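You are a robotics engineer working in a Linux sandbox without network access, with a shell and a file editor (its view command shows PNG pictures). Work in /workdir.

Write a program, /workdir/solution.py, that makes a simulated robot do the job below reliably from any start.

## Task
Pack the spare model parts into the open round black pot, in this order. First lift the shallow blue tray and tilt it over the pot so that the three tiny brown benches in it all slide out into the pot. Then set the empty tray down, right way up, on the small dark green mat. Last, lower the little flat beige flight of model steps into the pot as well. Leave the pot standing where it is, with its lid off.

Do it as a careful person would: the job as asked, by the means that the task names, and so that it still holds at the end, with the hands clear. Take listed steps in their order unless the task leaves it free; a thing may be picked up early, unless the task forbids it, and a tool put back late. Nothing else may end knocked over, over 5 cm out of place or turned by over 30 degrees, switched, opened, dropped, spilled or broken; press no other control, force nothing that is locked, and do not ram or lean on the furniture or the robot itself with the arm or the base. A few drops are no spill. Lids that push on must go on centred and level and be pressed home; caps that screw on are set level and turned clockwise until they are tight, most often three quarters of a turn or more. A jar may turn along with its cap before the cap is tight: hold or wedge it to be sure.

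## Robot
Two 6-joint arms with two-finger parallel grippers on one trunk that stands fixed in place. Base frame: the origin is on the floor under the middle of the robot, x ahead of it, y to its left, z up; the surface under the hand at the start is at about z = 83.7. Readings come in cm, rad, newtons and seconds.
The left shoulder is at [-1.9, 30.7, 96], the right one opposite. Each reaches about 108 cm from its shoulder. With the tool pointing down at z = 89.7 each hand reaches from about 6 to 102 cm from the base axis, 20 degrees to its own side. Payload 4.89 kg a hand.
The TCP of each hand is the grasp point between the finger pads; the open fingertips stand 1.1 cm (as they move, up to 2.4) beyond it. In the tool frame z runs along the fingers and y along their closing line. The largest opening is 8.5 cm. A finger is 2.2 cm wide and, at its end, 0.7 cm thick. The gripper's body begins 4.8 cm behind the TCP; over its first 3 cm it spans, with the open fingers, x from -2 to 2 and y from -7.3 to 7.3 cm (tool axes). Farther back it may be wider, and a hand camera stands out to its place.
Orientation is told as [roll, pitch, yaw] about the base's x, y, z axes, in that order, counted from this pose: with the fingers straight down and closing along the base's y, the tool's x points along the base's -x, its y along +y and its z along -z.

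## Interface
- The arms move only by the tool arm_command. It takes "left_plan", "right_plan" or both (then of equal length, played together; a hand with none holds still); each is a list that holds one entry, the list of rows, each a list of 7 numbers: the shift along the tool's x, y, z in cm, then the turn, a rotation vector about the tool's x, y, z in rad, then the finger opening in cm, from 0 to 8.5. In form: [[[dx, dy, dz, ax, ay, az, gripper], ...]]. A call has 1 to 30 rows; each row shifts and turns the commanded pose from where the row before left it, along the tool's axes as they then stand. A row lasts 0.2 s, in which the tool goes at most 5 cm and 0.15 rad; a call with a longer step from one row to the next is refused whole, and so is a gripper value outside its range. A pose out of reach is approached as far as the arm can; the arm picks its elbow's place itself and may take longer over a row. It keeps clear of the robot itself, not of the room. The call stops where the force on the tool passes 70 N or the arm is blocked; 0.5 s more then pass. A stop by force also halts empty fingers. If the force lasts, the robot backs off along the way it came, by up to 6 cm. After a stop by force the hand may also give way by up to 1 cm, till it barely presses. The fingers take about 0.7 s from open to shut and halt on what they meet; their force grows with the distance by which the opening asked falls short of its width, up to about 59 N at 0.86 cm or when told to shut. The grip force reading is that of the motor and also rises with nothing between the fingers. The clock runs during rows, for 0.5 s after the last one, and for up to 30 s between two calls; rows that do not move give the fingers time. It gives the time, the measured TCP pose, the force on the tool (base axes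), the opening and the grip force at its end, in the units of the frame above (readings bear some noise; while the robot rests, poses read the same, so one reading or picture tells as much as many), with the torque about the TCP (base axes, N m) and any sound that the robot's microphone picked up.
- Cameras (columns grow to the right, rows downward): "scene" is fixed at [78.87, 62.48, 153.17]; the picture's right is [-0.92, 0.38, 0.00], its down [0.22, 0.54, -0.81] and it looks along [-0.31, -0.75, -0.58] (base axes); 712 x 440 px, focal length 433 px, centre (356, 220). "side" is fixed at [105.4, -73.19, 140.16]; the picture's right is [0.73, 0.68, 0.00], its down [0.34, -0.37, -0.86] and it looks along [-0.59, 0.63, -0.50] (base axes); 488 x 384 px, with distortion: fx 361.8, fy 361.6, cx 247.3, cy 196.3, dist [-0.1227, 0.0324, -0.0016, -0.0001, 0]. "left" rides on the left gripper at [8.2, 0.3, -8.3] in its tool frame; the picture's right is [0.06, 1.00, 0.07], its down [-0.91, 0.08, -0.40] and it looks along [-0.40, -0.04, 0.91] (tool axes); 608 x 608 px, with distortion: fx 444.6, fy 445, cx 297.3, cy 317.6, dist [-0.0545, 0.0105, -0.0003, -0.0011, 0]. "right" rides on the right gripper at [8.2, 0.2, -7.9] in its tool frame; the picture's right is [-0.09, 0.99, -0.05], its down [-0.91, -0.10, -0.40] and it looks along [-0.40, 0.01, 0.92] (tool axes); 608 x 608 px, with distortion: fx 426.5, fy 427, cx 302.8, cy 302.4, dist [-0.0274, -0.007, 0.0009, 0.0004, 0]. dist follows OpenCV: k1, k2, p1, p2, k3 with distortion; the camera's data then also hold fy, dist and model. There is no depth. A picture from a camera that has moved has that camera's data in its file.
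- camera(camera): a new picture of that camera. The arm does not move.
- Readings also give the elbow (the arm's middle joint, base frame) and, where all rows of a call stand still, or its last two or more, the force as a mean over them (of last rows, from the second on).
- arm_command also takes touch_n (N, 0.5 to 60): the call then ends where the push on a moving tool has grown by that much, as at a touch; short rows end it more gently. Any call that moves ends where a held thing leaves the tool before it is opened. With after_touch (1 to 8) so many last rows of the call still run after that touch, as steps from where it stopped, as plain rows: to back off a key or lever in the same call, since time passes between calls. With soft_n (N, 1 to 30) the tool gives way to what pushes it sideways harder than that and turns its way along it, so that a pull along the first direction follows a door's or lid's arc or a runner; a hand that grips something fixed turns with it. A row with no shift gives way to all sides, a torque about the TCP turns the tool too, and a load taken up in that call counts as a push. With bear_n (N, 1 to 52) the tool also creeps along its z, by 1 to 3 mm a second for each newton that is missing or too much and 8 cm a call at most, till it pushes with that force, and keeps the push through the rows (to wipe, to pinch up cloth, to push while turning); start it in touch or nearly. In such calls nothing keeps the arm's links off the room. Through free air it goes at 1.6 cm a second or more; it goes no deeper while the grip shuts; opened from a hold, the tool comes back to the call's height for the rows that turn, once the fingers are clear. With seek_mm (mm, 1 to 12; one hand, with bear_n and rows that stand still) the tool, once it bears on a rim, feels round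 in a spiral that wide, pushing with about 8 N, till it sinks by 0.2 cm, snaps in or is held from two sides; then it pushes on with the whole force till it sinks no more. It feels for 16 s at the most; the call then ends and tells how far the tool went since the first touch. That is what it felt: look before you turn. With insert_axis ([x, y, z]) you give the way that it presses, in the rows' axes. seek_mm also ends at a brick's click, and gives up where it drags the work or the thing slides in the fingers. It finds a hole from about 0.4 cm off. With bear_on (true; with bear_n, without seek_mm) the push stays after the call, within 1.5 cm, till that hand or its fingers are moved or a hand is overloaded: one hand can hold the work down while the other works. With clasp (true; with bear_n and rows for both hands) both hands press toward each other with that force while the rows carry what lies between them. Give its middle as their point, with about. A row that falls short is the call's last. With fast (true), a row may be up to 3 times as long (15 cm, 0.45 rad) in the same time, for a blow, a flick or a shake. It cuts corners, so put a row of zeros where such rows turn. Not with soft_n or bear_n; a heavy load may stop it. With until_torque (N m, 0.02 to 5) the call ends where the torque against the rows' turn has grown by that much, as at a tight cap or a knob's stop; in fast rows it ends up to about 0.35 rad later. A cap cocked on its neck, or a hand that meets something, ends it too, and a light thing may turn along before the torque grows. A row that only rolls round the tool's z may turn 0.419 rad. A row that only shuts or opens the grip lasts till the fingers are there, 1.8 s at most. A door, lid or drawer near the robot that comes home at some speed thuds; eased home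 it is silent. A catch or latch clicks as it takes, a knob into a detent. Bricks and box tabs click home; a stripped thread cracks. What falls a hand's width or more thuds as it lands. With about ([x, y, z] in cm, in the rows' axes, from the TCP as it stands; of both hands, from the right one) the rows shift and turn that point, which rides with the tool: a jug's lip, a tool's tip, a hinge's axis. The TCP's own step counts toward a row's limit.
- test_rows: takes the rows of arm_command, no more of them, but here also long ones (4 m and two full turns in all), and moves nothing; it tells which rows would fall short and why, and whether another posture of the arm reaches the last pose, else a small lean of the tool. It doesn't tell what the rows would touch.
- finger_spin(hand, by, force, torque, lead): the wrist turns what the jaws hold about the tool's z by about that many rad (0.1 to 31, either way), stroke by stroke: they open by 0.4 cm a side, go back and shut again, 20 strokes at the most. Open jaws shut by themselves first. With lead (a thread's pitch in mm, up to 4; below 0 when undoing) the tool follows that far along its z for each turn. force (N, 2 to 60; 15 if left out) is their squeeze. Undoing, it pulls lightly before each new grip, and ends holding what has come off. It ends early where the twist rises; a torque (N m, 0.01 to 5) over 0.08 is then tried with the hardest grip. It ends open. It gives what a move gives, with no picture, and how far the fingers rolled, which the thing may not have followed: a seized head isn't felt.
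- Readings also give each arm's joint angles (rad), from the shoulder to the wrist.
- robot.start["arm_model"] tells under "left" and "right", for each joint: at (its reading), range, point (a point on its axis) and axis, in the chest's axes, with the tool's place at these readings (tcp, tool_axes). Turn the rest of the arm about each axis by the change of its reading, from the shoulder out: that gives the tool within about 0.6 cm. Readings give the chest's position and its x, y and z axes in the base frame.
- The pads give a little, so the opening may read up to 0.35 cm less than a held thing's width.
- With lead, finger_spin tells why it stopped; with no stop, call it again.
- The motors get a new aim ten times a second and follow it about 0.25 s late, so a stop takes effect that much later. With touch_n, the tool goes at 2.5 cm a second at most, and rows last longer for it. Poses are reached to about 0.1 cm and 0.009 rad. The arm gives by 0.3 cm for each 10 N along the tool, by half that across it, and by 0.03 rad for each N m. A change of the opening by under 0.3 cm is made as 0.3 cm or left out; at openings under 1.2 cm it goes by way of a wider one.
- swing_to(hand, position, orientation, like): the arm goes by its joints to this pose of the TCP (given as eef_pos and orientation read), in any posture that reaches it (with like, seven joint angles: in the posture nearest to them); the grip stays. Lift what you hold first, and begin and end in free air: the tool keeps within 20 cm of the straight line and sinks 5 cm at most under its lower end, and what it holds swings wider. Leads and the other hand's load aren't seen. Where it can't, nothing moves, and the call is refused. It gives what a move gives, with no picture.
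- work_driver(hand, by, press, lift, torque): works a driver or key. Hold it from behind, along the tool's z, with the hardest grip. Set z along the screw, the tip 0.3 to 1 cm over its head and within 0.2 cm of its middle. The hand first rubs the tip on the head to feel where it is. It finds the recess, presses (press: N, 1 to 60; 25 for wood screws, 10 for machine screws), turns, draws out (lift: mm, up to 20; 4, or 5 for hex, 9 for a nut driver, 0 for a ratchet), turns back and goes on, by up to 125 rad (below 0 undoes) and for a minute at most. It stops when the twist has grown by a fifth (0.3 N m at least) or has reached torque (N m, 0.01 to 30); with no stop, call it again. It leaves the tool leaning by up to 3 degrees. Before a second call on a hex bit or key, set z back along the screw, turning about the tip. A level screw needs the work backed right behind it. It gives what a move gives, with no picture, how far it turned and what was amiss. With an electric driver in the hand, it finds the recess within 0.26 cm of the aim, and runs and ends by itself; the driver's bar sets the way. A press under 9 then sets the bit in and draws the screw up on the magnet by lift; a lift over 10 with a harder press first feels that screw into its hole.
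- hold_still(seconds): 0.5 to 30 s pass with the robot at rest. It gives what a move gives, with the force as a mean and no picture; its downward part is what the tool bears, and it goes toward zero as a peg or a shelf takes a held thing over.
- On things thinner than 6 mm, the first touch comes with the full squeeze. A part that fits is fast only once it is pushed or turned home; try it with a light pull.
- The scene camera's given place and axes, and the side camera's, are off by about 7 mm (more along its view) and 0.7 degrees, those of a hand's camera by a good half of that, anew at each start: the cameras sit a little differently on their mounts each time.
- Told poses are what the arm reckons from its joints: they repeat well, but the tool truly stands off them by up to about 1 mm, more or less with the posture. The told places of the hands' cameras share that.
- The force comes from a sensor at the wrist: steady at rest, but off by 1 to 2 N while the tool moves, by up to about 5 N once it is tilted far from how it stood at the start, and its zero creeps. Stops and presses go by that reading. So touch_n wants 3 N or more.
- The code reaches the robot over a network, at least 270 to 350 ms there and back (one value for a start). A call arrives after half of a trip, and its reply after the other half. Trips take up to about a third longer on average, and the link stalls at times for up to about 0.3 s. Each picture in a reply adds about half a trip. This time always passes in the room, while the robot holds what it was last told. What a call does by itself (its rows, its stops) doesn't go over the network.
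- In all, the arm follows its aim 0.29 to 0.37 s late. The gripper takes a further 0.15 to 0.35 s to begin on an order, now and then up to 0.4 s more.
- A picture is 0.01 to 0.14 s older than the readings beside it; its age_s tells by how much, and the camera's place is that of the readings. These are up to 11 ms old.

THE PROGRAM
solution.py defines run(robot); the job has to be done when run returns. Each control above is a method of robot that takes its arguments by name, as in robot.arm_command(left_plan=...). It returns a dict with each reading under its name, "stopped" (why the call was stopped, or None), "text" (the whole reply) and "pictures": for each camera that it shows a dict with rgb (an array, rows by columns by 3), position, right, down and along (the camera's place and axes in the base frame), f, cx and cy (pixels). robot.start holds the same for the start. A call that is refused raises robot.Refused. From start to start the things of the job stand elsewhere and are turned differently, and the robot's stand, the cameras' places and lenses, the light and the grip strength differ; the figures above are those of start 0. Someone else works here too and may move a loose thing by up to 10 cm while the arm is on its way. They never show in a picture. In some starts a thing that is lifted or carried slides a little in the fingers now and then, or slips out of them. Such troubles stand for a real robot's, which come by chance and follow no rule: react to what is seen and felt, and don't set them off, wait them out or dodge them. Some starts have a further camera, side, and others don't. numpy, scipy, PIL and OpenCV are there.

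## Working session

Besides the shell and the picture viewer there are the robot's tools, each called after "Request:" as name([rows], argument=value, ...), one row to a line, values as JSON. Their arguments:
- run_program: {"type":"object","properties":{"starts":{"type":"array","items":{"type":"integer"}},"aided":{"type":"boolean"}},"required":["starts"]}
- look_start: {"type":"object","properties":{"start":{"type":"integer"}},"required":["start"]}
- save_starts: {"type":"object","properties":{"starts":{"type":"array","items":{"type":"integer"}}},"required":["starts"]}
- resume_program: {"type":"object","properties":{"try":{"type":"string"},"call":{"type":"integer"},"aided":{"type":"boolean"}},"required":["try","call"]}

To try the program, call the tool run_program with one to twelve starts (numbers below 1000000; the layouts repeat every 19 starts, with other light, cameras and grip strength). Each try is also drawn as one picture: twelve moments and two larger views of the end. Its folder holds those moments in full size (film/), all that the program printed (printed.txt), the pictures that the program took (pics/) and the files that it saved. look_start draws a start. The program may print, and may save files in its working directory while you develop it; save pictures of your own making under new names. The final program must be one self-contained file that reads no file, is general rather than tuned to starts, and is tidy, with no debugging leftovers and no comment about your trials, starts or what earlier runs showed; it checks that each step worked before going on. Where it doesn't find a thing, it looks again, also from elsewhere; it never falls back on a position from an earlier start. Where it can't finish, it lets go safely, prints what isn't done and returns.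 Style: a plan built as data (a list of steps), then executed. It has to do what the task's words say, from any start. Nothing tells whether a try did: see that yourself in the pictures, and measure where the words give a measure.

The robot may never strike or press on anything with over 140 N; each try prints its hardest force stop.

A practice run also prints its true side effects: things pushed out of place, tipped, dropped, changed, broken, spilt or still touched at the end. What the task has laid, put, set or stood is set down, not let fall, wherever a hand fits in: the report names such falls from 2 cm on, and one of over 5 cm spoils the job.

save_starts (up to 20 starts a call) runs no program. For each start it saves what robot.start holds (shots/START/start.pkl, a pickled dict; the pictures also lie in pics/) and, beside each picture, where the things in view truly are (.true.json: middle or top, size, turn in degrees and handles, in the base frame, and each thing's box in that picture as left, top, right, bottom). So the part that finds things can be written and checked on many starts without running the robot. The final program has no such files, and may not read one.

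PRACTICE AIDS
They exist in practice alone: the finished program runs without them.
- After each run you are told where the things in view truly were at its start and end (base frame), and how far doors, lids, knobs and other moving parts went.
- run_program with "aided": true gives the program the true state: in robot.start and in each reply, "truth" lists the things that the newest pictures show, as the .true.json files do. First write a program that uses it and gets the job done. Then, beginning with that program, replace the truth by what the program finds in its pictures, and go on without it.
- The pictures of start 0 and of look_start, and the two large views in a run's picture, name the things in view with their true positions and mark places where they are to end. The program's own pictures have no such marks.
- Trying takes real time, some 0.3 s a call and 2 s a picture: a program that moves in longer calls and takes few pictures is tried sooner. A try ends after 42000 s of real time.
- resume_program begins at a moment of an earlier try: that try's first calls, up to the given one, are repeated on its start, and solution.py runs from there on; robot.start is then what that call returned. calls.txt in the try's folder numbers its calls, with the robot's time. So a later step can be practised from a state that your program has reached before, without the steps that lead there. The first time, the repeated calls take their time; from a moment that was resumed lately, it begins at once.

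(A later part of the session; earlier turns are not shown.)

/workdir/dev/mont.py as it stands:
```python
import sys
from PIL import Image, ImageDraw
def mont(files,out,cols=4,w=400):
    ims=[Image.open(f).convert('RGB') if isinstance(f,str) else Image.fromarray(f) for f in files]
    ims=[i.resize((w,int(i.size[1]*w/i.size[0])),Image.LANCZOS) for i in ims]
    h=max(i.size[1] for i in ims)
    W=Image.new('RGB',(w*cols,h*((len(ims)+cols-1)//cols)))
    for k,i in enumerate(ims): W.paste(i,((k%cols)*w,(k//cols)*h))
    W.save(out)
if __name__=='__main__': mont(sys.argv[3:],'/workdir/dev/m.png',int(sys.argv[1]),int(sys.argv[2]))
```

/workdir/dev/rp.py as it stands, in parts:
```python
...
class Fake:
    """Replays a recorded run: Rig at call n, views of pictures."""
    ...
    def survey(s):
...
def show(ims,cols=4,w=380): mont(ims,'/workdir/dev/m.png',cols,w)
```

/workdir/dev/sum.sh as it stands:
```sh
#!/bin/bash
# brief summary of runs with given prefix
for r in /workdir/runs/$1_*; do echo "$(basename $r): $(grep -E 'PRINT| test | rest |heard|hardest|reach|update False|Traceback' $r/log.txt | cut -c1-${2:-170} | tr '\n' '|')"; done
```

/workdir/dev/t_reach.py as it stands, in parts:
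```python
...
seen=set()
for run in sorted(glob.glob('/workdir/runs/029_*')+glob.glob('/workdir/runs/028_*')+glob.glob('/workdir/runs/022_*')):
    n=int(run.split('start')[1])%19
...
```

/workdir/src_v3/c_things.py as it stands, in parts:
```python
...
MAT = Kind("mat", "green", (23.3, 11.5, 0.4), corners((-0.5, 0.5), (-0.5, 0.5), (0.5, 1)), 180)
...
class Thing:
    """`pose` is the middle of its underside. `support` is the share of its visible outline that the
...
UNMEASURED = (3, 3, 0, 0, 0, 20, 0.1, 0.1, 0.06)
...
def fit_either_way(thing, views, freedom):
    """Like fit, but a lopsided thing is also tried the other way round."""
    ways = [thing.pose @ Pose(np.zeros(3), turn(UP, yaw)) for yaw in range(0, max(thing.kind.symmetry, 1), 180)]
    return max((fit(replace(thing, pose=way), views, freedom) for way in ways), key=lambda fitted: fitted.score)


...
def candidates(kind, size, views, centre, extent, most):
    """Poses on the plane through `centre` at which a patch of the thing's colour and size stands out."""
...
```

Request:
run_program(starts=[67,68,69,70,71,72,73,76,80,83,84,85])

```text
start 67: the program ran to its end; ended at 199 s after 108 calls; force stops 0; side effects: none; picture: runs/038_start67/film.png
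truly, at the start (base frame, cm): parts tray middle [61.2, 4.3, 88.0], turned -87.0 degrees; airbrush cleaning pot middle [64.4, -14.0, 90.3], turned -135.0 degrees; model waiting bench middle [59.7, 4.2, 87.7], turned -87.0 degrees; model waiting bench middle [62.7, 4.3, 87.7], turned -87.0 degrees; model waiting bench middle [61.2, 4.3, 87.7], turned -87.0 degrees; small craft mat middle [84.1, -2.2, 87.0], turned -87.0 degrees; model entrance steps middle [73.8, 20.8, 87.3], turned -161.0 degrees
truly, at the end (base frame, cm): parts tray middle [83.8, -2.2, 88.7], turned -86.0 degrees; airbrush cleaning pot middle [64.5, -14.1, 90.3], turned -135.0 degrees; model waiting bench middle [66.7, -13.1, 87.4], turned 25.0 degrees; model waiting bench middle [63.7, -17.9, 87.5], turned -145.0 degrees; model waiting bench middle [69.2, -13.2, 87.7], turned -59.0 degrees; small craft mat middle [84.1, -2.2, 87.0], turned -87.0 degrees; model entrance steps middle [66.2, -15.7, 88.4], turned 145.0 degrees; cleaning pot lid middle [66.6, -40.8, 91.5], turned -87.0 degrees
truly, parts that move: magnifier turns from -5 (shut) to 95 (open) degrees: -0.2 at the start, -0.4 to -0.2 on the way, -0.4 at the end; magnifier wing nut turns from -180 (shut) to 90 (open) degrees: 0 at the start, 0 to 0 on the way, 0 at the end; spare-clamp wing nut turns from -180 (shut) to 90 (open) degrees: 0 at the start, 0 to 0 on the way, 0 at the end; spare clamp pin turns from -50 (shut) to 50 (open) degrees: -0 at the start, -0 to -0 on the way, -0 at the end; stand cross bar turns from -60 (shut) to 60 (open) degrees: 0 at the start, 0 to 0 on the way, 0 at the end; clip wing nut turns from -180 (shut) to 90 (open) degrees: -0 at the start, -0 to -0 on the way, -0 at the end; clip arm turns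 from -60 (shut) to 60 (open) degrees: -0 at the start, -0 to -0 on the way, -0 at the end; bar wing nut turns from -180 (shut) to 90 (open) degrees: 0 at the start, 0 to 0 on the way, 0 at the end
done

start 68: the program ran to its end; ended at 207 s after 113 calls; force stops 0; side effects: none; picture: runs/038_start68/film.png
truly, at the start (base frame, cm): parts tray middle [65.8, -6.4, 76.4], turned -93.0 degrees; airbrush cleaning pot middle [69.8, -24.5, 78.4], turned -101.0 degrees; model waiting bench middle [64.5, -6.3, 76.2], turned -93.0 degrees; model waiting bench middle [67.1, -6.4, 76.2], turned -93.0 degrees; model waiting bench middle [65.8, -6.4, 76.2], turned -93.0 degrees; small craft mat middle [84.9, -14.0, 75.6], turned -93.0 degrees; model entrance steps middle [64.7, 26.7, 75.8], turned 134.0 degrees
truly, at the end (base frame, cm): parts tray middle [85.0, -14.1, 76.8], turned -92.0 degrees; airbrush cleaning pot middle [69.8, -24.5, 78.4], turned -101.0 degrees; model waiting bench middle [70.2, -28.2, 75.9], turned 162.0 degrees; model waiting bench middle [69.4, -26.6, 75.9], turned 140.0 degrees; model waiting bench middle [74.3, -26.9, 75.9], turned 42.0 degrees; small craft mat middle [84.9, -14.0, 75.5], turned -93.0 degrees; model entrance steps middle [71.1, -24.5, 76.2], turned 133.0 degrees; cleaning pot lid middle [66.3, -45.5, 79.4], turned -93.0 degrees
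truly, parts that move: clip arm turns from -60 (shut) to 60 (open) degrees: -0 at the start, -0 to -0 on the way, -0 at the end; magnifier turns from -5 (shut) to 95 (open) degrees: -0.1 at the start, -0.2 to -0.1 on the way, -0.2 at the end; crocodile clip turns from 0 (shut) to 26 (open) degrees: -0.1 at the start, -0.1 to -0.1 on the way, -0.1 at the end; pliers handle turns from 0 (shut) to 50 (open) degrees: 34 at the start, 34 to 34 on the way, 34 at the end; clip wing nut turns from -180 (shut) to 90 (open) degrees: -0 at the start, -0 to -0 on the way, -0 at the end; magnifier wing nut turns from -180 (shut) to 90 (open) degrees: 0 at the start, 0 to 0 on the way, 0 at the end; spare clamp pin turns from -50 (shut) to 50 (open) degrees: -0 at the start, -0 to -0 on the way, -0 at the end; spare-clamp wing nut turns from -180 (shut) to 90 (open) degrees: 0 at the start, 0 to 0 on the way, 0 at the end
done

start 69: the program ran to its end; ended at 202 s after 109 calls; force stops 0; side effects: none; picture: runs/038_start69/film.png
truly, at the start (base frame, cm): parts tray middle [57.0, -6.6, 84.9], turned -94.0 degrees; airbrush cleaning pot middle [55.8, -25.2, 87.1], turned 61.0 degrees; model waiting bench middle [55.5, -6.5, 84.6], turned -94.0 degrees; model waiting bench middle [58.5, -6.7, 84.6], turned -94.0 degrees; model waiting bench middle [57.0, -6.6, 84.6], turned -94.0 degrees; small craft mat middle [78.5, -15.6, 83.9], turned -94.0 degrees; model entrance steps middle [66.1, 8.9, 84.2], turned 35.0 degrees
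truly, at the end (base frame, cm): parts tray middle [78.1, -15.5, 85.3], turned -93.0 degrees; airbrush cleaning pot middle [55.9, -25.2, 87.1], turned 61.0 degrees; model waiting bench middle [57.3, -23.1, 84.4], turned -176.0 degrees; model waiting bench middle [51.6, -22.0, 84.3], turned -22.0 degrees; model waiting bench middle [53.9, -21.0, 84.3], turned 83.0 degrees; small craft mat middle [78.5, -15.6, 83.9], turned -94.0 degrees; model entrance steps middle [54.3, -24.9, 85.2], turned -46.0 degrees; cleaning pot lid middle [57.0, -51.0, 88.3], turned -94.0 degrees
truly, parts that move: clip arm turns from -60 (shut) to 60 (open) degrees: -0 at the start, -0 to -0 on the way, -0 at the end; crocodile clip turns from 0 (shut) to 26 (open) degrees: -0.1 at the start, -0.1 to -0.1 on the way, -0.1 at the end; clip wing nut turns from -180 (shut) to 90 (open) degrees: 0 at the start, 0 to 0 on the way, 0 at the end; spare-clamp wing nut turns from -180 (shut) to 90 (open) degrees: 0 at the start, 0 to 0 on the way, 0 at the end; spare clamp pin turns from -50 (shut) to 50 (open) degrees: -0 at the start, -0 to -0 on the way, -0 at the end; magnifier turns from -5 (shut) to 95 (open) degrees: -0.2 at the start, -0.2 to -0.2 on the way, -0.2 at the end; magnifier wing nut turns from -180 (shut) to 90 (open) degrees: 0 at the start, 0 to 0 on the way, 0 at the end; stand cross bar turns from -60 (shut) to 60 (open) degrees: 0 at the start, 0 to 0 on the way, 0 at the end
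done

start 70: the program ran to its end; ended at 250 s after 132 calls; force stops 0; side effects: none; picture: runs/038_start70/film.png
truly, at the start (base frame, cm): parts tray middle [63.1, -5.0, 84.1], turned -91.0 degrees; airbrush cleaning pot middle [63.9, -24.4, 86.2], turned 83.0 degrees; model waiting bench middle [61.7, -4.9, 83.7], turned -91.0 degrees; model waiting bench middle [64.6, -5.0, 83.7], turned -91.0 degrees; model waiting bench middle [63.1, -5.0, 83.7], turned -91.0 degrees; small craft mat middle [84.8, -13.0, 83.1], turned -91.0 degrees; model entrance steps middle [53.3, 20.8, 83.4], turned 46.0 degrees; cleaning pot lid middle [64.9, -48.9, 87.4], turned -91.0 degrees
truly, at the end (base frame, cm): parts tray middle [85.1, -12.8, 84.5], turned -91.0 degrees; airbrush cleaning pot middle [63.9, -24.4, 86.2], turned 83.0 degrees; model waiting bench middle [64.0, -21.4, 83.4], turned -93.0 degrees; model waiting bench middle [58.5, -23.5, 83.5], turned -44.0 degrees; model waiting bench middle [62.1, -22.0, 83.5], turned -127.0 degrees; small craft mat middle [84.8, -13.0, 83.1], turned -91.0 degrees; model entrance steps middle [61.1, -24.7, 84.3], turned -41.0 degrees; cleaning pot lid middle [64.9, -48.9, 87.4], turned -91.0 degrees
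truly, parts that move: magnifier turns from -5 (shut) to 95 (open) degrees: -0.1 at the start, -0.3 to -0.1 on the way, -0.3 at the end; spare clamp pin turns from -50 (shut) to 50 (open) degrees: -0 at the start, -0 to -0 on the way, -0 at the end; spare-clamp wing nut turns from -180 (shut) to 90 (open) degrees: 0 at the start, 0 to 0 on the way, 0 at the end; magnifier wing nut turns from -180 (shut) to 90 (open) degrees: 0 at the start, 0 to 0 on the way, 0 at the end; pliers handle turns from 0 (shut) to 50 (open) degrees: 34 at the start, 34 to 34 on the way, 34 at the end; clip arm turns from -60 (shut) to 60 (open) degrees: -0 at the start, -0 to -0 on the way, -0 at the end; stand cross bar turns from -60 (shut) to 60 (open) degrees: 0 at the start, 0 to 0 on the way, 0 at the end; clip wing nut turns from -180 (shut) to 90 (open) degrees: 0 at the start, 0 to 0 on the way, 0 at the end
set the tray on the mat: the tray had slid too far in the fingers
done

start 71: the program ran to its end; ended at 385 s after 205 calls; force stops 0; side effects: none; picture: runs/038_start71/film.png
truly, at the start (base frame, cm): parts tray middle [60.5, 0.6, 82.2], turned -87.0 degrees; airbrush cleaning pot middle [63.8, -26.0, 84.4], turned -72.0 degrees; model waiting bench middle [59.0, 0.5, 81.9], turned -87.0 degrees; model waiting bench middle [61.9, 0.6, 81.9], turned -87.0 degrees; model waiting bench middle [60.5, 0.6, 81.9], turned -87.0 degrees; small craft mat middle [82.4, -5.9, 81.2], turned -87.0 degrees; model entrance steps middle [62.5, 13.8, 81.5], turned 130.0 degrees; cleaning pot lid middle [65.2, -42.8, 85.6], turned -87.0 degrees
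truly, at the end (base frame, cm): parts tray middle [82.1, -5.9, 82.6], turned -87.0 degrees; airbrush cleaning pot middle [64.0, -26.1, 84.4], turned -71.0 degrees; model waiting bench middle [62.1, -26.8, 81.6], turned 109.0 degrees; model waiting bench middle [63.2, -26.1, 81.6], turned 101.0 degrees; model waiting bench middle [62.9, -22.8, 81.6], turned 49.0 degrees; small craft mat middle [82.4, -5.9, 81.2], turned -87.0 degrees; model entrance steps middle [66.3, -25.7, 82.4], turned 133.0 degrees; cleaning pot lid middle [65.2, -42.8, 85.6], turned -87.0 degrees
truly, parts that move: magnifier turns from -5 (shut) to 95 (open) degrees: -0.3 at the start, -0.3 to -0.3 on the way, -0.3 at the end; magnifier wing nut turns from -180 (shut) to 90 (open) degrees: 0 at the start, 0 to 0 on the way, 0 at the end; spare-clamp wing nut turns from -180 (shut) to 90 (open) degrees: 0 at the start, 0 to 0 on the way, 0 at the end; spare clamp pin turns from -50 (shut) to 50 (open) degrees: -0 at the start, -0 to -0 on the way, -0 at the end; stand cross bar turns from -60 (shut) to 60 (open) degrees: 0 at the start, 0 to 0 on the way, 0 at the end; clip wing nut turns from -180 (shut) to 90 (open) degrees: 0 at the start, 0 to 0 on the way, 0 at the end; clip arm turns from -60 (shut) to 60 (open) degrees: -0 at the start, -0 to -0 on the way, -0 at the end; bar wing nut turns from -180 (shut) to 90 (open) degrees: 0 at the start, 0 to 0 on the way, 0 at the end
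find the things: not found: mat
lower the steps into the pot: it slipped out of the fingers
done

start 72: the program ran to its end; ended at 286 s after 154 calls; force stops 0; side effects: none; picture: runs/038_start72/film.png
truly, at the start (base frame, cm): parts tray middle [62.1, 4.3, 84.8], turned -86.0 degrees; airbrush cleaning pot middle [59.0, -22.4, 87.1], turned -72.0 degrees; model waiting bench middle [60.6, 4.2, 84.5], turned -86.0 degrees; model waiting bench middle [63.6, 4.4, 84.5], turned -86.0 degrees; model waiting bench middle [62.1, 4.3, 84.5], turned -86.0 degrees; small craft mat middle [84.8, -1.6, 83.8], turned -86.0 degrees; model entrance steps middle [58.8, 49.9, 84.1], turned 128.0 degrees; cleaning pot lid middle [68.3, -40.0, 88.2], turned -86.0 degrees
truly, at the end (base frame, cm): parts tray middle [84.9, -1.5, 85.2], turned -85.0 degrees; airbrush cleaning pot middle [59.1, -22.5, 87.1], turned -73.0 degrees; model waiting bench middle [63.8, -19.2, 84.2], turned 133.0 degrees; model waiting bench middle [59.2, -22.3, 84.3], turned 77.0 degrees; model waiting bench middle [62.7, -19.5, 84.3], turned 131.0 degrees; small craft mat middle [84.8, -1.6, 83.8], turned -86.0 degrees; model entrance steps middle [61.3, -22.1, 85.1], turned 142.0 degrees; cleaning pot lid middle [68.3, -40.0, 88.2], turned -86.0 degrees
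truly, parts that move: magnifier turns from -5 (shut) to 95 (open) degrees: -0.2 at the start, -0.2 to -0.2 on the way, -0.2 at the end; magnifier wing nut turns from -180 (shut) to 90 (open) degrees: 0 at the start, 0 to 0 on the way, 0 at the end; spare-clamp wing nut turns from -180 (shut) to 90 (open) degrees: 0 at the start, 0 to 0 on the way, 0 at the end; spare clamp pin turns from -50 (shut) to 50 (open) degrees: -0 at the start, -0 to -0 on the way, -0 at the end; stand cross bar turns from -60 (shut) to 60 (open) degrees: 0 at the start, 0 to 0 on the way, 0 at the end; clip wing nut turns from -180 (shut) to 90 (open) degrees: 0 at the start, 0 to 0 on the way, 0 at the end; clip arm turns from -60 (shut) to 60 (open) degrees: -0 at the start, -0 to -0 on the way, -0 at the end; bar wing nut turns from -180 (shut) to 90 (open) degrees: -0 at the start, -0 to -0 on the way, -0 at the end
lower the steps into the pot: it slipped out of the fingers
done

start 73: the program ran to its end; ended at 199 s after 110 calls; force stops 0; side effects: none; picture: runs/038_start73/film.png
truly, at the start (base frame, cm): parts tray middle [62.9, -2.9, 77.9], turned -94.0 degrees; airbrush cleaning pot middle [53.6, -27.5, 79.9], turned 13.0 degrees; model waiting bench middle [61.6, -2.8, 77.6], turned -94.0 degrees; model waiting bench middle [64.3, -3.0, 77.6], turned -94.0 degrees; model waiting bench middle [62.9, -2.9, 77.6], turned -94.0 degrees; small craft mat middle [82.4, -11.2, 77.0], turned -94.0 degrees; model entrance steps middle [73.9, 3.1, 77.2], turned -17.0 degrees; cleaning pot lid middle [62.6, -43.2, 81.0], turned -94.0 degrees
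truly, at the end (base frame, cm): parts tray middle [82.1, -11.2, 78.3], turned -94.0 degrees; airbrush cleaning pot middle [53.6, -27.7, 79.9], turned 14.0 degrees; model waiting bench middle [54.1, -23.3, 77.4], turned 76.0 degrees; model waiting bench middle [53.6, -28.5, 77.3], turned 61.0 degrees; model waiting bench middle [50.9, -28.7, 77.3], turned -39.0 degrees; small craft mat middle [82.4, -11.2, 77.0], turned -94.0 degrees; model entrance steps middle [52.7, -25.4, 78.2], turned -49.0 degrees; cleaning pot lid middle [62.6, -43.2, 81.0], turned -94.0 degrees
truly, parts that move: magnifier turns from -5 (shut) to 95 (open) degrees: -0.1 at the start, -0.1 to -0.1 on the way, -0.1 at the end; clip arm turns from -60 (shut) to 60 (open) degrees: -0 at the start, -0 to -0 on the way, -0 at the end; pliers handle turns from 0 (shut) to 50 (open) degrees: 34 at the start, 34 to 34 on the way, 34 at the end; magnifier wing nut turns from -180 (shut) to 90 (open) degrees: 0 at the start, 0 to 0 on the way, 0 at the end; spare-clamp wing nut turns from -180 (shut) to 90 (open) degrees: 0 at the start, 0 to 0 on the way, 0 at the end; spare clamp pin turns from -50 (shut) to 50 (open) degrees: -0 at the start, -0 to -0 on the way, -0 at the end; crocodile clip turns from 0 (shut) to 26 (open) degrees: -0 at the start, -0 to -0 on the way, -0 at the end; clip wing nut turns from -180 (shut) to 90 (open) degrees: 0 at the start, 0 to 0 on the way, 0 at the end
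done

start 76: the program ran to its end; ended at 214 s after 112 calls; force stops 0; side effects: none; picture: runs/038_start76/film.png
truly, at the start (base frame, cm): parts tray middle [59.6, -10.3, 85.0], turned -96.0 degrees; airbrush cleaning pot middle [57.3, -31.3, 87.1], turned -55.0 degrees; model waiting bench middle [58.2, -10.2, 84.7], turned -96.0 degrees; model waiting bench middle [61.1, -10.5, 84.7], turned -96.0 degrees; model waiting bench middle [59.6, -10.3, 84.7], turned -96.0 degrees; small craft mat middle [80.2, -19.9, 84.0], turned -96.0 degrees; model entrance steps middle [60.0, 21.0, 84.3], turned -137.0 degrees
truly, at the end (base frame, cm): parts tray middle [79.9, -19.9, 85.4], turned -96.0 degrees; airbrush cleaning pot middle [57.3, -31.3, 87.1], turned -55.0 degrees; model waiting bench middle [60.2, -34.0, 84.3], turned 16.0 degrees; model waiting bench middle [56.0, -27.8, 84.3], turned 76.0 degrees; model waiting bench middle [58.0, -32.7, 84.3], turned 26.0 degrees; small craft mat middle [80.2, -19.9, 84.0], turned -96.0 degrees; model entrance steps middle [59.8, -29.2, 85.0], turned 135.0 degrees; cleaning pot lid middle [57.8, -53.5, 88.3], turned -96.0 degrees
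truly, parts that move: clip arm turns from -60 (shut) to 60 (open) degrees: -0 at the start, -0 to -0 on the way, -0 at the end; crocodile clip turns from 0 (shut) to 26 (open) degrees: -0.1 at the start, -0.1 to -0.1 on the way, -0.1 at the end; clip wing nut turns from -180 (shut) to 90 (open) degrees: 0 at the start, 0 to 0 on the way, 0 at the end; magnifier turns from -5 (shut) to 95 (open) degrees: -0.2 at the start, -0.3 to -0.2 on the way, -0.3 at the end; magnifier wing nut turns from -180 (shut) to 90 (open) degrees: 0 at the start, 0 to 0 on the way, 0 at the end; pliers handle turns from 0 (shut) to 50 (open) degrees: 34 at the start, 34 to 34 on the way, 34 at the end; spare clamp pin turns from -50 (shut) to 50 (open) degrees: -0 at the start, -0 to -0 on the way, -0 at the end; spare-clamp wing nut turns from -180 (shut) to 90 (open) degrees: 0 at the start, 0 to 0 on the way, 0 at the end
done

start 80: the program ran to its end; ended at 274 s after 156 calls; force stops 0; side effects: model entrance steps was let fall 6 cm into its place; picture: runs/038_start80/film.png
truly, at the start (base frame, cm): parts tray middle [57.3, 1.7, 85.6], turned -84.0 degrees; airbrush cleaning pot middle [60.0, -22.3, 87.8], turned 136.0 degrees; model waiting bench middle [55.8, 1.5, 85.3], turned -84.0 degrees; model waiting bench middle [58.8, 1.9, 85.3], turned -84.0 degrees; model waiting bench middle [57.3, 1.7, 85.3], turned -84.0 degrees; small craft mat middle [80.4, -3.6, 84.6], turned -84.0 degrees; model entrance steps middle [45.0, 19.3, 84.9], turned -152.0 degrees
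truly, at the end (base frame, cm): parts tray middle [80.1, -3.5, 86.2], turned -83.0 degrees; airbrush cleaning pot middle [60.0, -22.3, 87.8], turned 136.0 degrees; model waiting bench middle [60.6, -20.6, 84.9], turned 160.0 degrees; model waiting bench middle [60.8, -26.7, 85.1], turned -129.0 degrees; model waiting bench middle [55.7, -20.4, 85.3], turned 41.0 degrees; small craft mat middle [80.4, -3.6, 84.5], turned -84.0 degrees; model entrance steps middle [58.5, -23.4, 86.0], turned 154.0 degrees; cleaning pot lid middle [64.9, -42.9, 89.0], turned -84.0 degrees
truly, parts that move: magnifier turns from -5 (shut) to 95 (open) degrees: -0.2 at the start, -0.4 to -0.2 on the way, -0.4 at the end; magnifier wing nut turns from -180 (shut) to 90 (open) degrees: 0 at the start, 0 to 0 on the way, 0 at the end; spare-clamp wing nut turns from -180 (shut) to 90 (open) degrees: 0 at the start, 0 to 0 on the way, 0 at the end; spare clamp pin turns from -50 (shut) to 50 (open) degrees: -0 at the start, -0 to -0 on the way, -0 at the end; stand cross bar turns from -60 (shut) to 60 (open) degrees: 0 at the start, 0 to 0 on the way, 0 at the end; bar wing nut turns from -180 (shut) to 90 (open) degrees: 0 at the start, 0 to 0 on the way, 0 at the end; clip wing nut turns from -180 (shut) to 90 (open) degrees: 0 at the start, 0 to 0 on the way, 0 at the end; clip arm turns from -60 (shut) to 60 (open) degrees: -0 at the start, -0 to -0 on the way, -0 at the end
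lift the steps: it slipped out of the fingers
lower the steps into the pot: it slipped out of the fingers
lift the steps: it slipped out of the fingers
lower the steps into the pot: it slipped out of the fingers
not done: set the steps down gently (they slipped and fell into the pot)

start 83: the program ran to its end; ended at 249 s after 135 calls; force stops 0; side effects: none; picture: runs/038_start83/film.png
truly, at the start (base frame, cm): parts tray middle [54.8, -8.2, 86.2], turned -97.0 degrees; airbrush cleaning pot middle [56.4, -31.0, 88.3], turned -138.0 degrees; model waiting bench middle [53.4, -8.0, 85.9], turned -97.0 degrees; model waiting bench middle [56.2, -8.3, 85.9], turned -97.0 degrees; model waiting bench middle [54.8, -8.2, 85.9], turned -97.0 degrees; small craft mat middle [75.3, -18.0, 85.2], turned -97.0 degrees; model entrance steps middle [52.0, 17.0, 85.5], turned 147.0 degrees
truly, at the end (base frame, cm): parts tray middle [75.0, -18.0, 86.6], turned -97.0 degrees; airbrush cleaning pot middle [56.4, -31.0, 88.3], turned -138.0 degrees; model waiting bench middle [60.5, -29.9, 85.5], turned -60.0 degrees; model waiting bench middle [58.3, -29.9, 85.7], turned 141.0 degrees; model waiting bench middle [55.2, -35.2, 85.7], turned -45.0 degrees; small craft mat middle [75.3, -18.0, 85.2], turned -97.0 degrees; model entrance steps middle [57.4, -32.7, 85.9], turned 134.0 degrees; cleaning pot lid middle [52.5, -51.5, 89.5], turned -97.0 degrees
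truly, parts that move: clip arm turns from -60 (shut) to 60 (open) degrees: -0 at the start, -0 to -0 on the way, -0 at the end; crocodile clip turns from 0 (shut) to 26 (open) degrees: -0.1 at the start, -0.1 to -0.1 on the way, -0.1 at the end; clip wing nut turns from -180 (shut) to 90 (open) degrees: 0 at the start, 0 to 0 on the way, 0 at the end; pliers handle turns from 0 (shut) to 50 (open) degrees: 34 at the start, 34 to 34 on the way, 34 at the end; magnifier turns from -5 (shut) to 95 (open) degrees: -0.2 at the start, -0.3 to -0.2 on the way, -0.3 at the end; magnifier wing nut turns from -180 (shut) to 90 (open) degrees: 0 at the start, 0 to 0 on the way, 0 at the end; spare clamp pin turns from -50 (shut) to 50 (open) degrees: -0 at the start, -0 to -0 on the way, -0 at the end; spare-clamp wing nut turns from -180 (shut) to 90 (open) degrees: -0 at the start, -0 to -0 on the way, -0 at the end
set the tray on the mat: the tray had slid too far in the fingers
done

start 84: the program ran to its end; ended at 255 s after 142 calls; force stops 0; side effects: none; picture: runs/038_start84/film.png
truly, at the start (base frame, cm): parts tray middle [55.3, -9.6, 85.2], turned -97.0 degrees; airbrush cleaning pot middle [55.2, -40.5, 87.5], turned 77.0 degrees; model waiting bench middle [53.8, -9.5, 84.9], turned -97.0 degrees; model waiting bench middle [56.8, -9.8, 84.9], turned -97.0 degrees; model waiting bench middle [55.3, -9.6, 84.9], turned -97.0 degrees; small craft mat middle [76.7, -20.0, 84.2], turned -97.0 degrees; model entrance steps middle [70.1, 27.4, 84.5], turned 69.0 degrees
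truly, at the end (base frame, cm): parts tray middle [76.3, -19.9, 85.7], turned -97.0 degrees; airbrush cleaning pot middle [55.2, -40.5, 87.5], turned 77.0 degrees; model waiting bench middle [52.9, -42.9, 84.6], turned 51.0 degrees; model waiting bench middle [50.5, -37.6, 84.7], turned -49.0 degrees; model waiting bench middle [49.2, -40.6, 84.7], turned -64.0 degrees; small craft mat middle [76.7, -20.0, 84.2], turned -97.0 degrees; model entrance steps middle [54.1, -39.1, 85.4], turned -47.0 degrees; cleaning pot lid middle [52.6, -55.0, 88.7], turned -97.0 degrees
truly, parts that move: clip arm turns from -60 (shut) to 60 (open) degrees: -0 at the start, -0 to -0 on the way, -0 at the end; crocodile clip turns from 0 (shut) to 26 (open) degrees: -0 at the start, -0 to -0 on the way, -0 at the end; clip wing nut turns from -180 (shut) to 90 (open) degrees: 0 at the start, 0 to 0 on the way, 0 at the end; magnifier turns from -5 (shut) to 95 (open) degrees: -0.2 at the start, -0.3 to -0.2 on the way, -0.3 at the end; magnifier wing nut turns from -180 (shut) to 90 (open) degrees: 0 at the start, 0 to 0 on the way, 0 at the end; pliers handle turns from 0 (shut) to 50 (open) degrees: 34 at the start, 34 to 34 on the way, 34 at the end; spare clamp pin turns from -50 (shut) to 50 (open) degrees: -0 at the start, -0 to -0 on the way, -0 at the end; spare-clamp wing nut turns from -180 (shut) to 90 (open) degrees: 0 at the start, 0 to 0 on the way, 0 at the end
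lower the steps into the pot: it slipped out of the fingers
lower the steps into the pot: it slipped out of the fingers
done

start 85: the program ran to its end; ended at 225 s after 111 calls; force stops 0; side effects: none; picture: runs/038_start85/film.png
truly, at the start (base frame, cm): parts tray middle [55.1, 0.8, 87.8], turned -90.0 degrees; airbrush cleaning pot middle [66.4, -29.5, 90.1], turned -93.0 degrees; model waiting bench middle [53.6, 0.8, 87.5], turned -90.0 degrees; model waiting bench middle [56.6, 0.8, 87.5], turned -90.0 degrees; model waiting bench middle [55.1, 0.8, 87.5], turned -90.0 degrees; small craft mat middle [77.2, -7.0, 86.8], turned -90.0 degrees; model entrance steps middle [66.9, 15.0, 87.1], turned -120.0 degrees
truly, at the end (base frame, cm): parts tray middle [76.8, -6.9, 88.3], turned -89.0 degrees; airbrush cleaning pot middle [66.4, -29.5, 90.1], turned -93.0 degrees; model waiting bench middle [64.4, -31.5, 87.6], turned 114.0 degrees; model waiting bench middle [67.1, -33.4, 87.2], turned 153.0 degrees; model waiting bench middle [66.4, -31.2, 87.4], turned 14.0 degrees; small craft mat middle [77.2, -7.0, 86.8], turned -90.0 degrees; model entrance steps middle [68.4, -29.9, 88.0], turned -6.0 degrees; cleaning pot lid middle [57.6, -43.7, 91.2], turned -90.0 degrees
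truly, parts that move: magnifier turns from -5 (shut) to 95 (open) degrees: -0.2 at the start, -0.2 to -0.2 on the way, -0.2 at the end; magnifier wing nut turns from -180 (shut) to 90 (open) degrees: -0 at the start, -0 to -0 on the way, -0 at the end; spare-clamp wing nut turns from -180 (shut) to 90 (open) degrees: 0 at the start, 0 to 0 on the way, 0 at the end; spare clamp pin turns from -50 (shut) to 50 (open) degrees: -0 at the start, -0 to -0 on the way, -0 at the end; stand cross bar turns from -60 (shut) to 60 (open) degrees: 0 at the start, 0 to 0 on the way, 0 at the end; bar wing nut turns from -180 (shut) to 90 (open) degrees: 0 at the start, 0 to 0 on the way, 0 at the end; clip wing nut turns from -180 (shut) to 90 (open) degrees: 0 at the start, 0 to 0 on the way, 0 at the end; clip arm turns from -60 (shut) to 60 (open) degrees: -0 at the start, -0 to -0 on the way, -0 at the end
done
```

```bash
cd /workdir; python3 dev/t_slips.py 038; grep -v ' pic ' runs/038_start80/log.txt | sed -n '/== lift the steps/,/== check the res/p' | tail -16 | cut -c1-150; sed -n 1,200p runs/038_start71/log.txt | grep -A7 ' table ' | cut -c1-150; grep 'mat p' runs/038_start71/log.txt | cut -c1-140; dev/sum.sh 038 90 | grep -v 'XXX' | sed 's/ rest [a-z]*|//g' | cut -c1-420
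```

```text
038_start70 T:ok t56 d117 | T:ok t20 d43 | S:ok t34 d66
038_start71 T:ok t61 d131 | S:SLIP t5 d9 z6 pot37 | S:ok t32 d53
038_start72 T:ok t63 d137 | S:SLIP t6 d31 z7 pot50 | S:ok t31 d75
038_start80 T:ok t62 d136 | S:SLIP t2 d3 z5 pot46 | S:SLIP t15 d27 z11 pot21 | S:SLIP t2 d3 z5 pot32 | S:SLIP t9 d43 z11 pot3
038_start83 T:ok t56 d134 | T:ok t19 d42 | S:ok t34 d73
038_start84 T:ok t61 d142 | S:SLIP t6 d22 z7 pot55 | S:SLIP t7 d29 z6 pot34 | S:ok t30 d58
   [135] t234 left 2 [57.85  8.08 88.38] [ 0. -0. -3.] F [-0.1 -0.3  0.6] gap 5.71  
   [136] t237 left 13 [57.88  8.07 86.23] [ 0. -0. -3.] F [0.3 0.1 1.5] gap 5.71 eft hand): the force on the tool changed b 
 update True steps p[55.34  8.21 84.98] yaw -3.0 tilt 0.0 size[7.36 4.27 1.38] sup 0.98 fill 1.00 seen 0.81
   [138] t238 left 1 [57.88  8.06 86.43] [ 0. -0. -3.] F [ 0.3  0.  -0.1] gap 5.71  
   [139] t241 left 2 [57.96  8.13 86.52] [ 0. -0. -3.] F [-0.4  0.2  0.9] gap 4.27  
 update True steps p[55.4   8.32 84.98] yaw -3.4 tilt 0.0 size[7.37 4.28 1.38] sup 0.99 fill 1.00 seen 0.66
   [141] t243 left 3 [57.91  8.08 89.49] [ 0. -0. -3.] F [0.  0.1 0. ] gap 4.27  
 held moved [ 0.01 -0.   -0.02] 0.6deg steps p[55.36  8.27 87.93] yaw -3.4 tilt 0.6 size[7.37 4.28 1.38] sup 0.98 fill 1.00 seen 0.66
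== lower the steps into the pot
 held moved [-0.02  0.    0.06] 0.7deg steps p[55.34  8.27 87.99] yaw -3.4 tilt 0.2 size[7.37 4.28 1.38] sup 0.98 fill 1.00 seen 1.17
 update True pot p[ 58.46 -23.89  87.9 ] yaw 0.0 tilt 0.0 size[11.72 11.72  7.23] sup 0.98 fill 0.99 seen 1.00
   [145] t250 left 20 [ 60.53 -25.81  95.47] [  0.  -5. -43.] F [ 0.6 -0.2  0.5] gap 3.36 eft hand): the held thing left the tool; t 
PRINT lower the steps into the pot: it slipped out of the fingers
   [146] t252 left 2 [ 60.57 -25.81  95.46] [  0.  -5. -43.] F [ 0.6 -0.1  0.7] gap 3.88  
   [147] t253 left 2 [ 60.56 -25.8   98.3 ] [  0.  -5. -43.] F [ 0.7 -0.3  0.2] gap 3.88  
== check the result
 table 80.83
  tray p[60.39  0.54 82.1 ] yaw -87.4 tilt 0.0 size[13.52  9.37  2.53] sup 0.98 fill 0.89 seen 16.89
  pot p[ 65.62 -25.38  84.24] yaw 0.0 tilt 0.0 size[11.38 11.38  6.8 ] sup 0.92 fill 0.97 seen 16.05
  steps p[62.39 13.88 81.5 ] yaw -50.2 tilt 0.0 size[7.17 4.17 1.33] sup 0.88 fill 0.99 seen 16.15
  lid p[ 65.97 -42.78  82.64] yaw 0.0 tilt 0.0 size[11.31 11.31  3.61] sup 0.87 fill 0.99 seen 13.27
  mat p[82.06 -5.93 80.97] yaw -87.5 tilt 0.0 size[23.94 11.26  0.28] sup 0.89 fill 0.92 seen 6.21
== lift the tray
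   [92] t169 right 14 [ 54.49 -16.37 114.88] [  0. -19.  70.] F [-0.6 -0.7  1. ] gap 8.51  
  mat p[82.06 -5.93 80.97] yaw -87.5 tilt 0.0 size[23.94 11.26  0.28] sup 0.89 fill 0.92 seen 6.21
 update True mat p[82.03 -5.88 80.97] yaw -87.3 tilt 0.0 size[23.94 11.26  0.28] sup 0.79 fill 0.93 seen 1.67
 update True mat p[82.13 -5.87 80.97] yaw -87.5 tilt 0.0 size[23.94 11.26  0.28] sup 0.78 fill 0.96 seen 1.40
 update True mat p[82.09 -5.93 80.97] yaw -87.4 tilt 0.0 size[23.94 11.26  0.28] sup 0.83 fill 0.96 seen 0.79
038_start67: PRINT done|
038_start68:  update False steps p[64.77 26.72 75.83] yaw -46.1 tilt 0.0 size[6.47 3.78 1.14] sup 0.98 |PRINT done|
038_start69: PRINT done|
038_start70: PRINT set the tray on the mat: the tray had slid too far in the fingers|PRINT done|
038_start71: PRINT find the things: not found: mat|PRINT lower the steps into the pot: it slipped out of the fingers|PRINT done|
038_start72: PRINT lower the steps into the pot: it slipped out of the fingers|PRINT done|
038_start73: PRINT done|
038_start76:    [43] t76 left 24 [ 50.36 -34.61  99.89] [  81.   61. -139.] F [-4.1 -5.4  1.9] gap 0.32|PRINT done|
038_start80: PRINT lift the steps: it slipped out of the fingers|PRINT lower the steps into the pot: it slipped out of the fingers|PRINT lift the steps: it slipped out of the fingers|PRINT lower the steps into the pot: it slipped out of the fingers|PRINT not done: set the steps down gently (they slipped and fell into the pot)|
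038_start83: PRINT set the tray on the mat: the tray had slid too far in the fingers|PRINT done|
038_start84: PRINT lower the steps into the pot: it slipped out of the fingers|PRINT lower the steps into the pot: it slipped out of the fingers|PRINT done|
038_start85:    [43] t79 left 24 [ 59.63 -34.88 103.2 ] [  83.   60. -133.] F [-1.9 -1.4 -2. ] gap 0.33| update False pot p[ 68.48 -29.71  90.07] yaw 0.0 tilt 0.0 size[11.64 11.64  6.99] sup 0.9|PRINT done|
```

```bash
cd /workdir/dev && cat off.py | head -20; cat > t_mat.py <<'E'
from rp import *
import sys
f=Fake('/workdir/runs/'+sys.argv[1]); sc=f.survey()
print(sc.table,f.rig.gains)
ims=[]
for v in f.V[2:6]:
    ims+= [v.rgb.copy(), np.repeat((v.maps['green']*255).astype(np.uint8)[...,None],3,2)]
show(ims,4,330)
g=np.array(MAT.size)
for p in candidates(MAT,g,f.V,np.array([66,0,sc.table]),(40,72),3):
    t=fit_either_way(Thing(MAT,p,g),f.V,UNMEASURED); print(t.middle,t.size,t.support,t.fill,t.seen)
E
python3 t_mat.py 038_start71
```

```text
import sys,glob,pickle,time,os
import numpy as np
src=''.join(open(f).read() for f in sorted(glob.glob('/workdir/src/*.py')))
open('/workdir/dev/_sol.py','w').write(src)
sys.path.insert(0,'/workdir/dev')
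from _sol import *
import _sol
from mont import mont
np.set_printoptions(precision=2,suppress=True,linewidth=200)
def toolpose(st,h): return Pose(np.array(st[h+'_eef_pos']),Rotation.from_euler('xyz',st[h+'_orientation']).as_matrix()@np.diag([-1.,1,-1]))
def mkview(d):
    v=View(d['cam'],d['pic']); v.tag=d['tag']; v.truth=d.get('truth'); v.state=d['state']
    for h in HANDS:
        T=toolpose(d['state'],h)
        for part in hand_parts(d['state'][h+'_finger_gap']): v.hide(T.place(part),22 if h==d['cam'] else 4)
    return v
def load(run):
    return [mkview(d) for d in pickle.load(open(run+'/data.pkl','rb'))]
def loadcal(run):
    V=load(run); fx,z=pickle.load(open('/workdir/dev/cal_'+os.path.basename(run)+'.pkl','rb'))
80.83497293645303 {'left': array([0.93, 1.  , 1.08], dtype=float32), 'right': array([0.98, 0.94, 1.09], dtype=float32)}
[82.05 -5.93 80.97] [23.93 11.27  0.26] 0.9101984975050161 0.9271267878164516 8.02
[83.26 11.19 81.09] [24.2  11.45  0.5 ] 0.2240457691342677 0.5036371546366603 6.95
[ 82.53 -21.89  81.01] [22.44 11.12  0.34] 0.410403269171955 0.44302984953649593 7.1
```

View /workdir/dev/m.png

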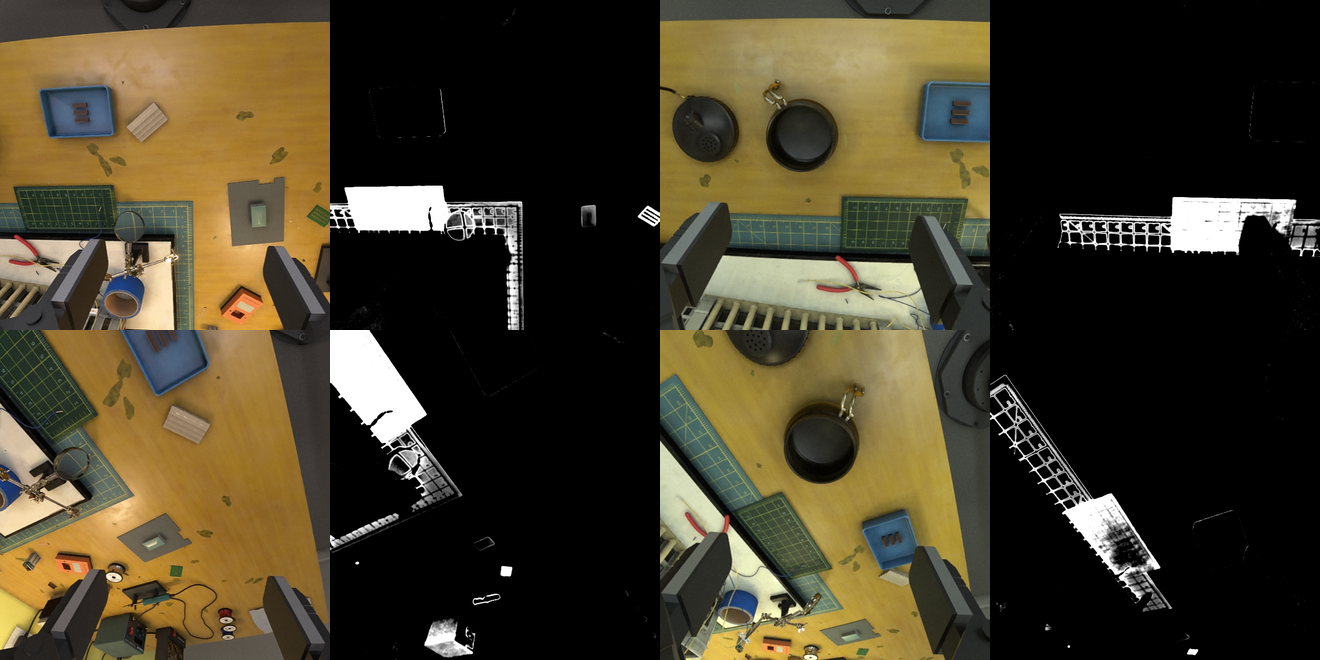

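```bash
cd /workdir && ls . src dev && wc -l src/*.py
```

```text
.:
dev
pics
runs
shots
solution.py
src
src_v1
src_v2
src_v3
start0

dev:
_sol.py
aided_full.py
build.py
cal_005_start1.pkl
cal_005_start11.pkl
cal_005_start2.pkl
cal_005_start3.pkl
cal_005_start4.pkl
cal_005_start5.pkl
cal_005_start8.pkl
cal_005_start9.pkl
cam0.py
ed.py
h.png
lib0.py
m.png
mk_replay.py
mont.py
off.py
pr.sh
rp.py
scene_a.png
scene_b.png
scene_c.png
sum.sh
t_brown.py
t_cal.py
t_col.py
t_draw.py
t_find.py
t_flip.py
t_in.py
t_lift.py
t_mat.py
t_placed.py
t_reach.py
t_room.py
t_room2.py
t_slips.py
t_steps.py
t_stray.py
t_stray2.py
t_stray3.py
t_track.py
t_v.py
t_v2.py
t_x.py
tail.py
truth.py
x.py
x_back.py
x_ends.py
x_fault.py
x_fault2.py
x_grip.py
x_miss.py
z.png

src:
a_geometry.py
b_view.py
c_things.py
d_robot.py
e_scene.py
f_job.py
  139 src/a_geometry.py
  159 src/b_view.py
  291 src/c_things.py
  240 src/d_robot.py
  179 src/e_scene.py
  590 src/f_job.py
 1598 total
```

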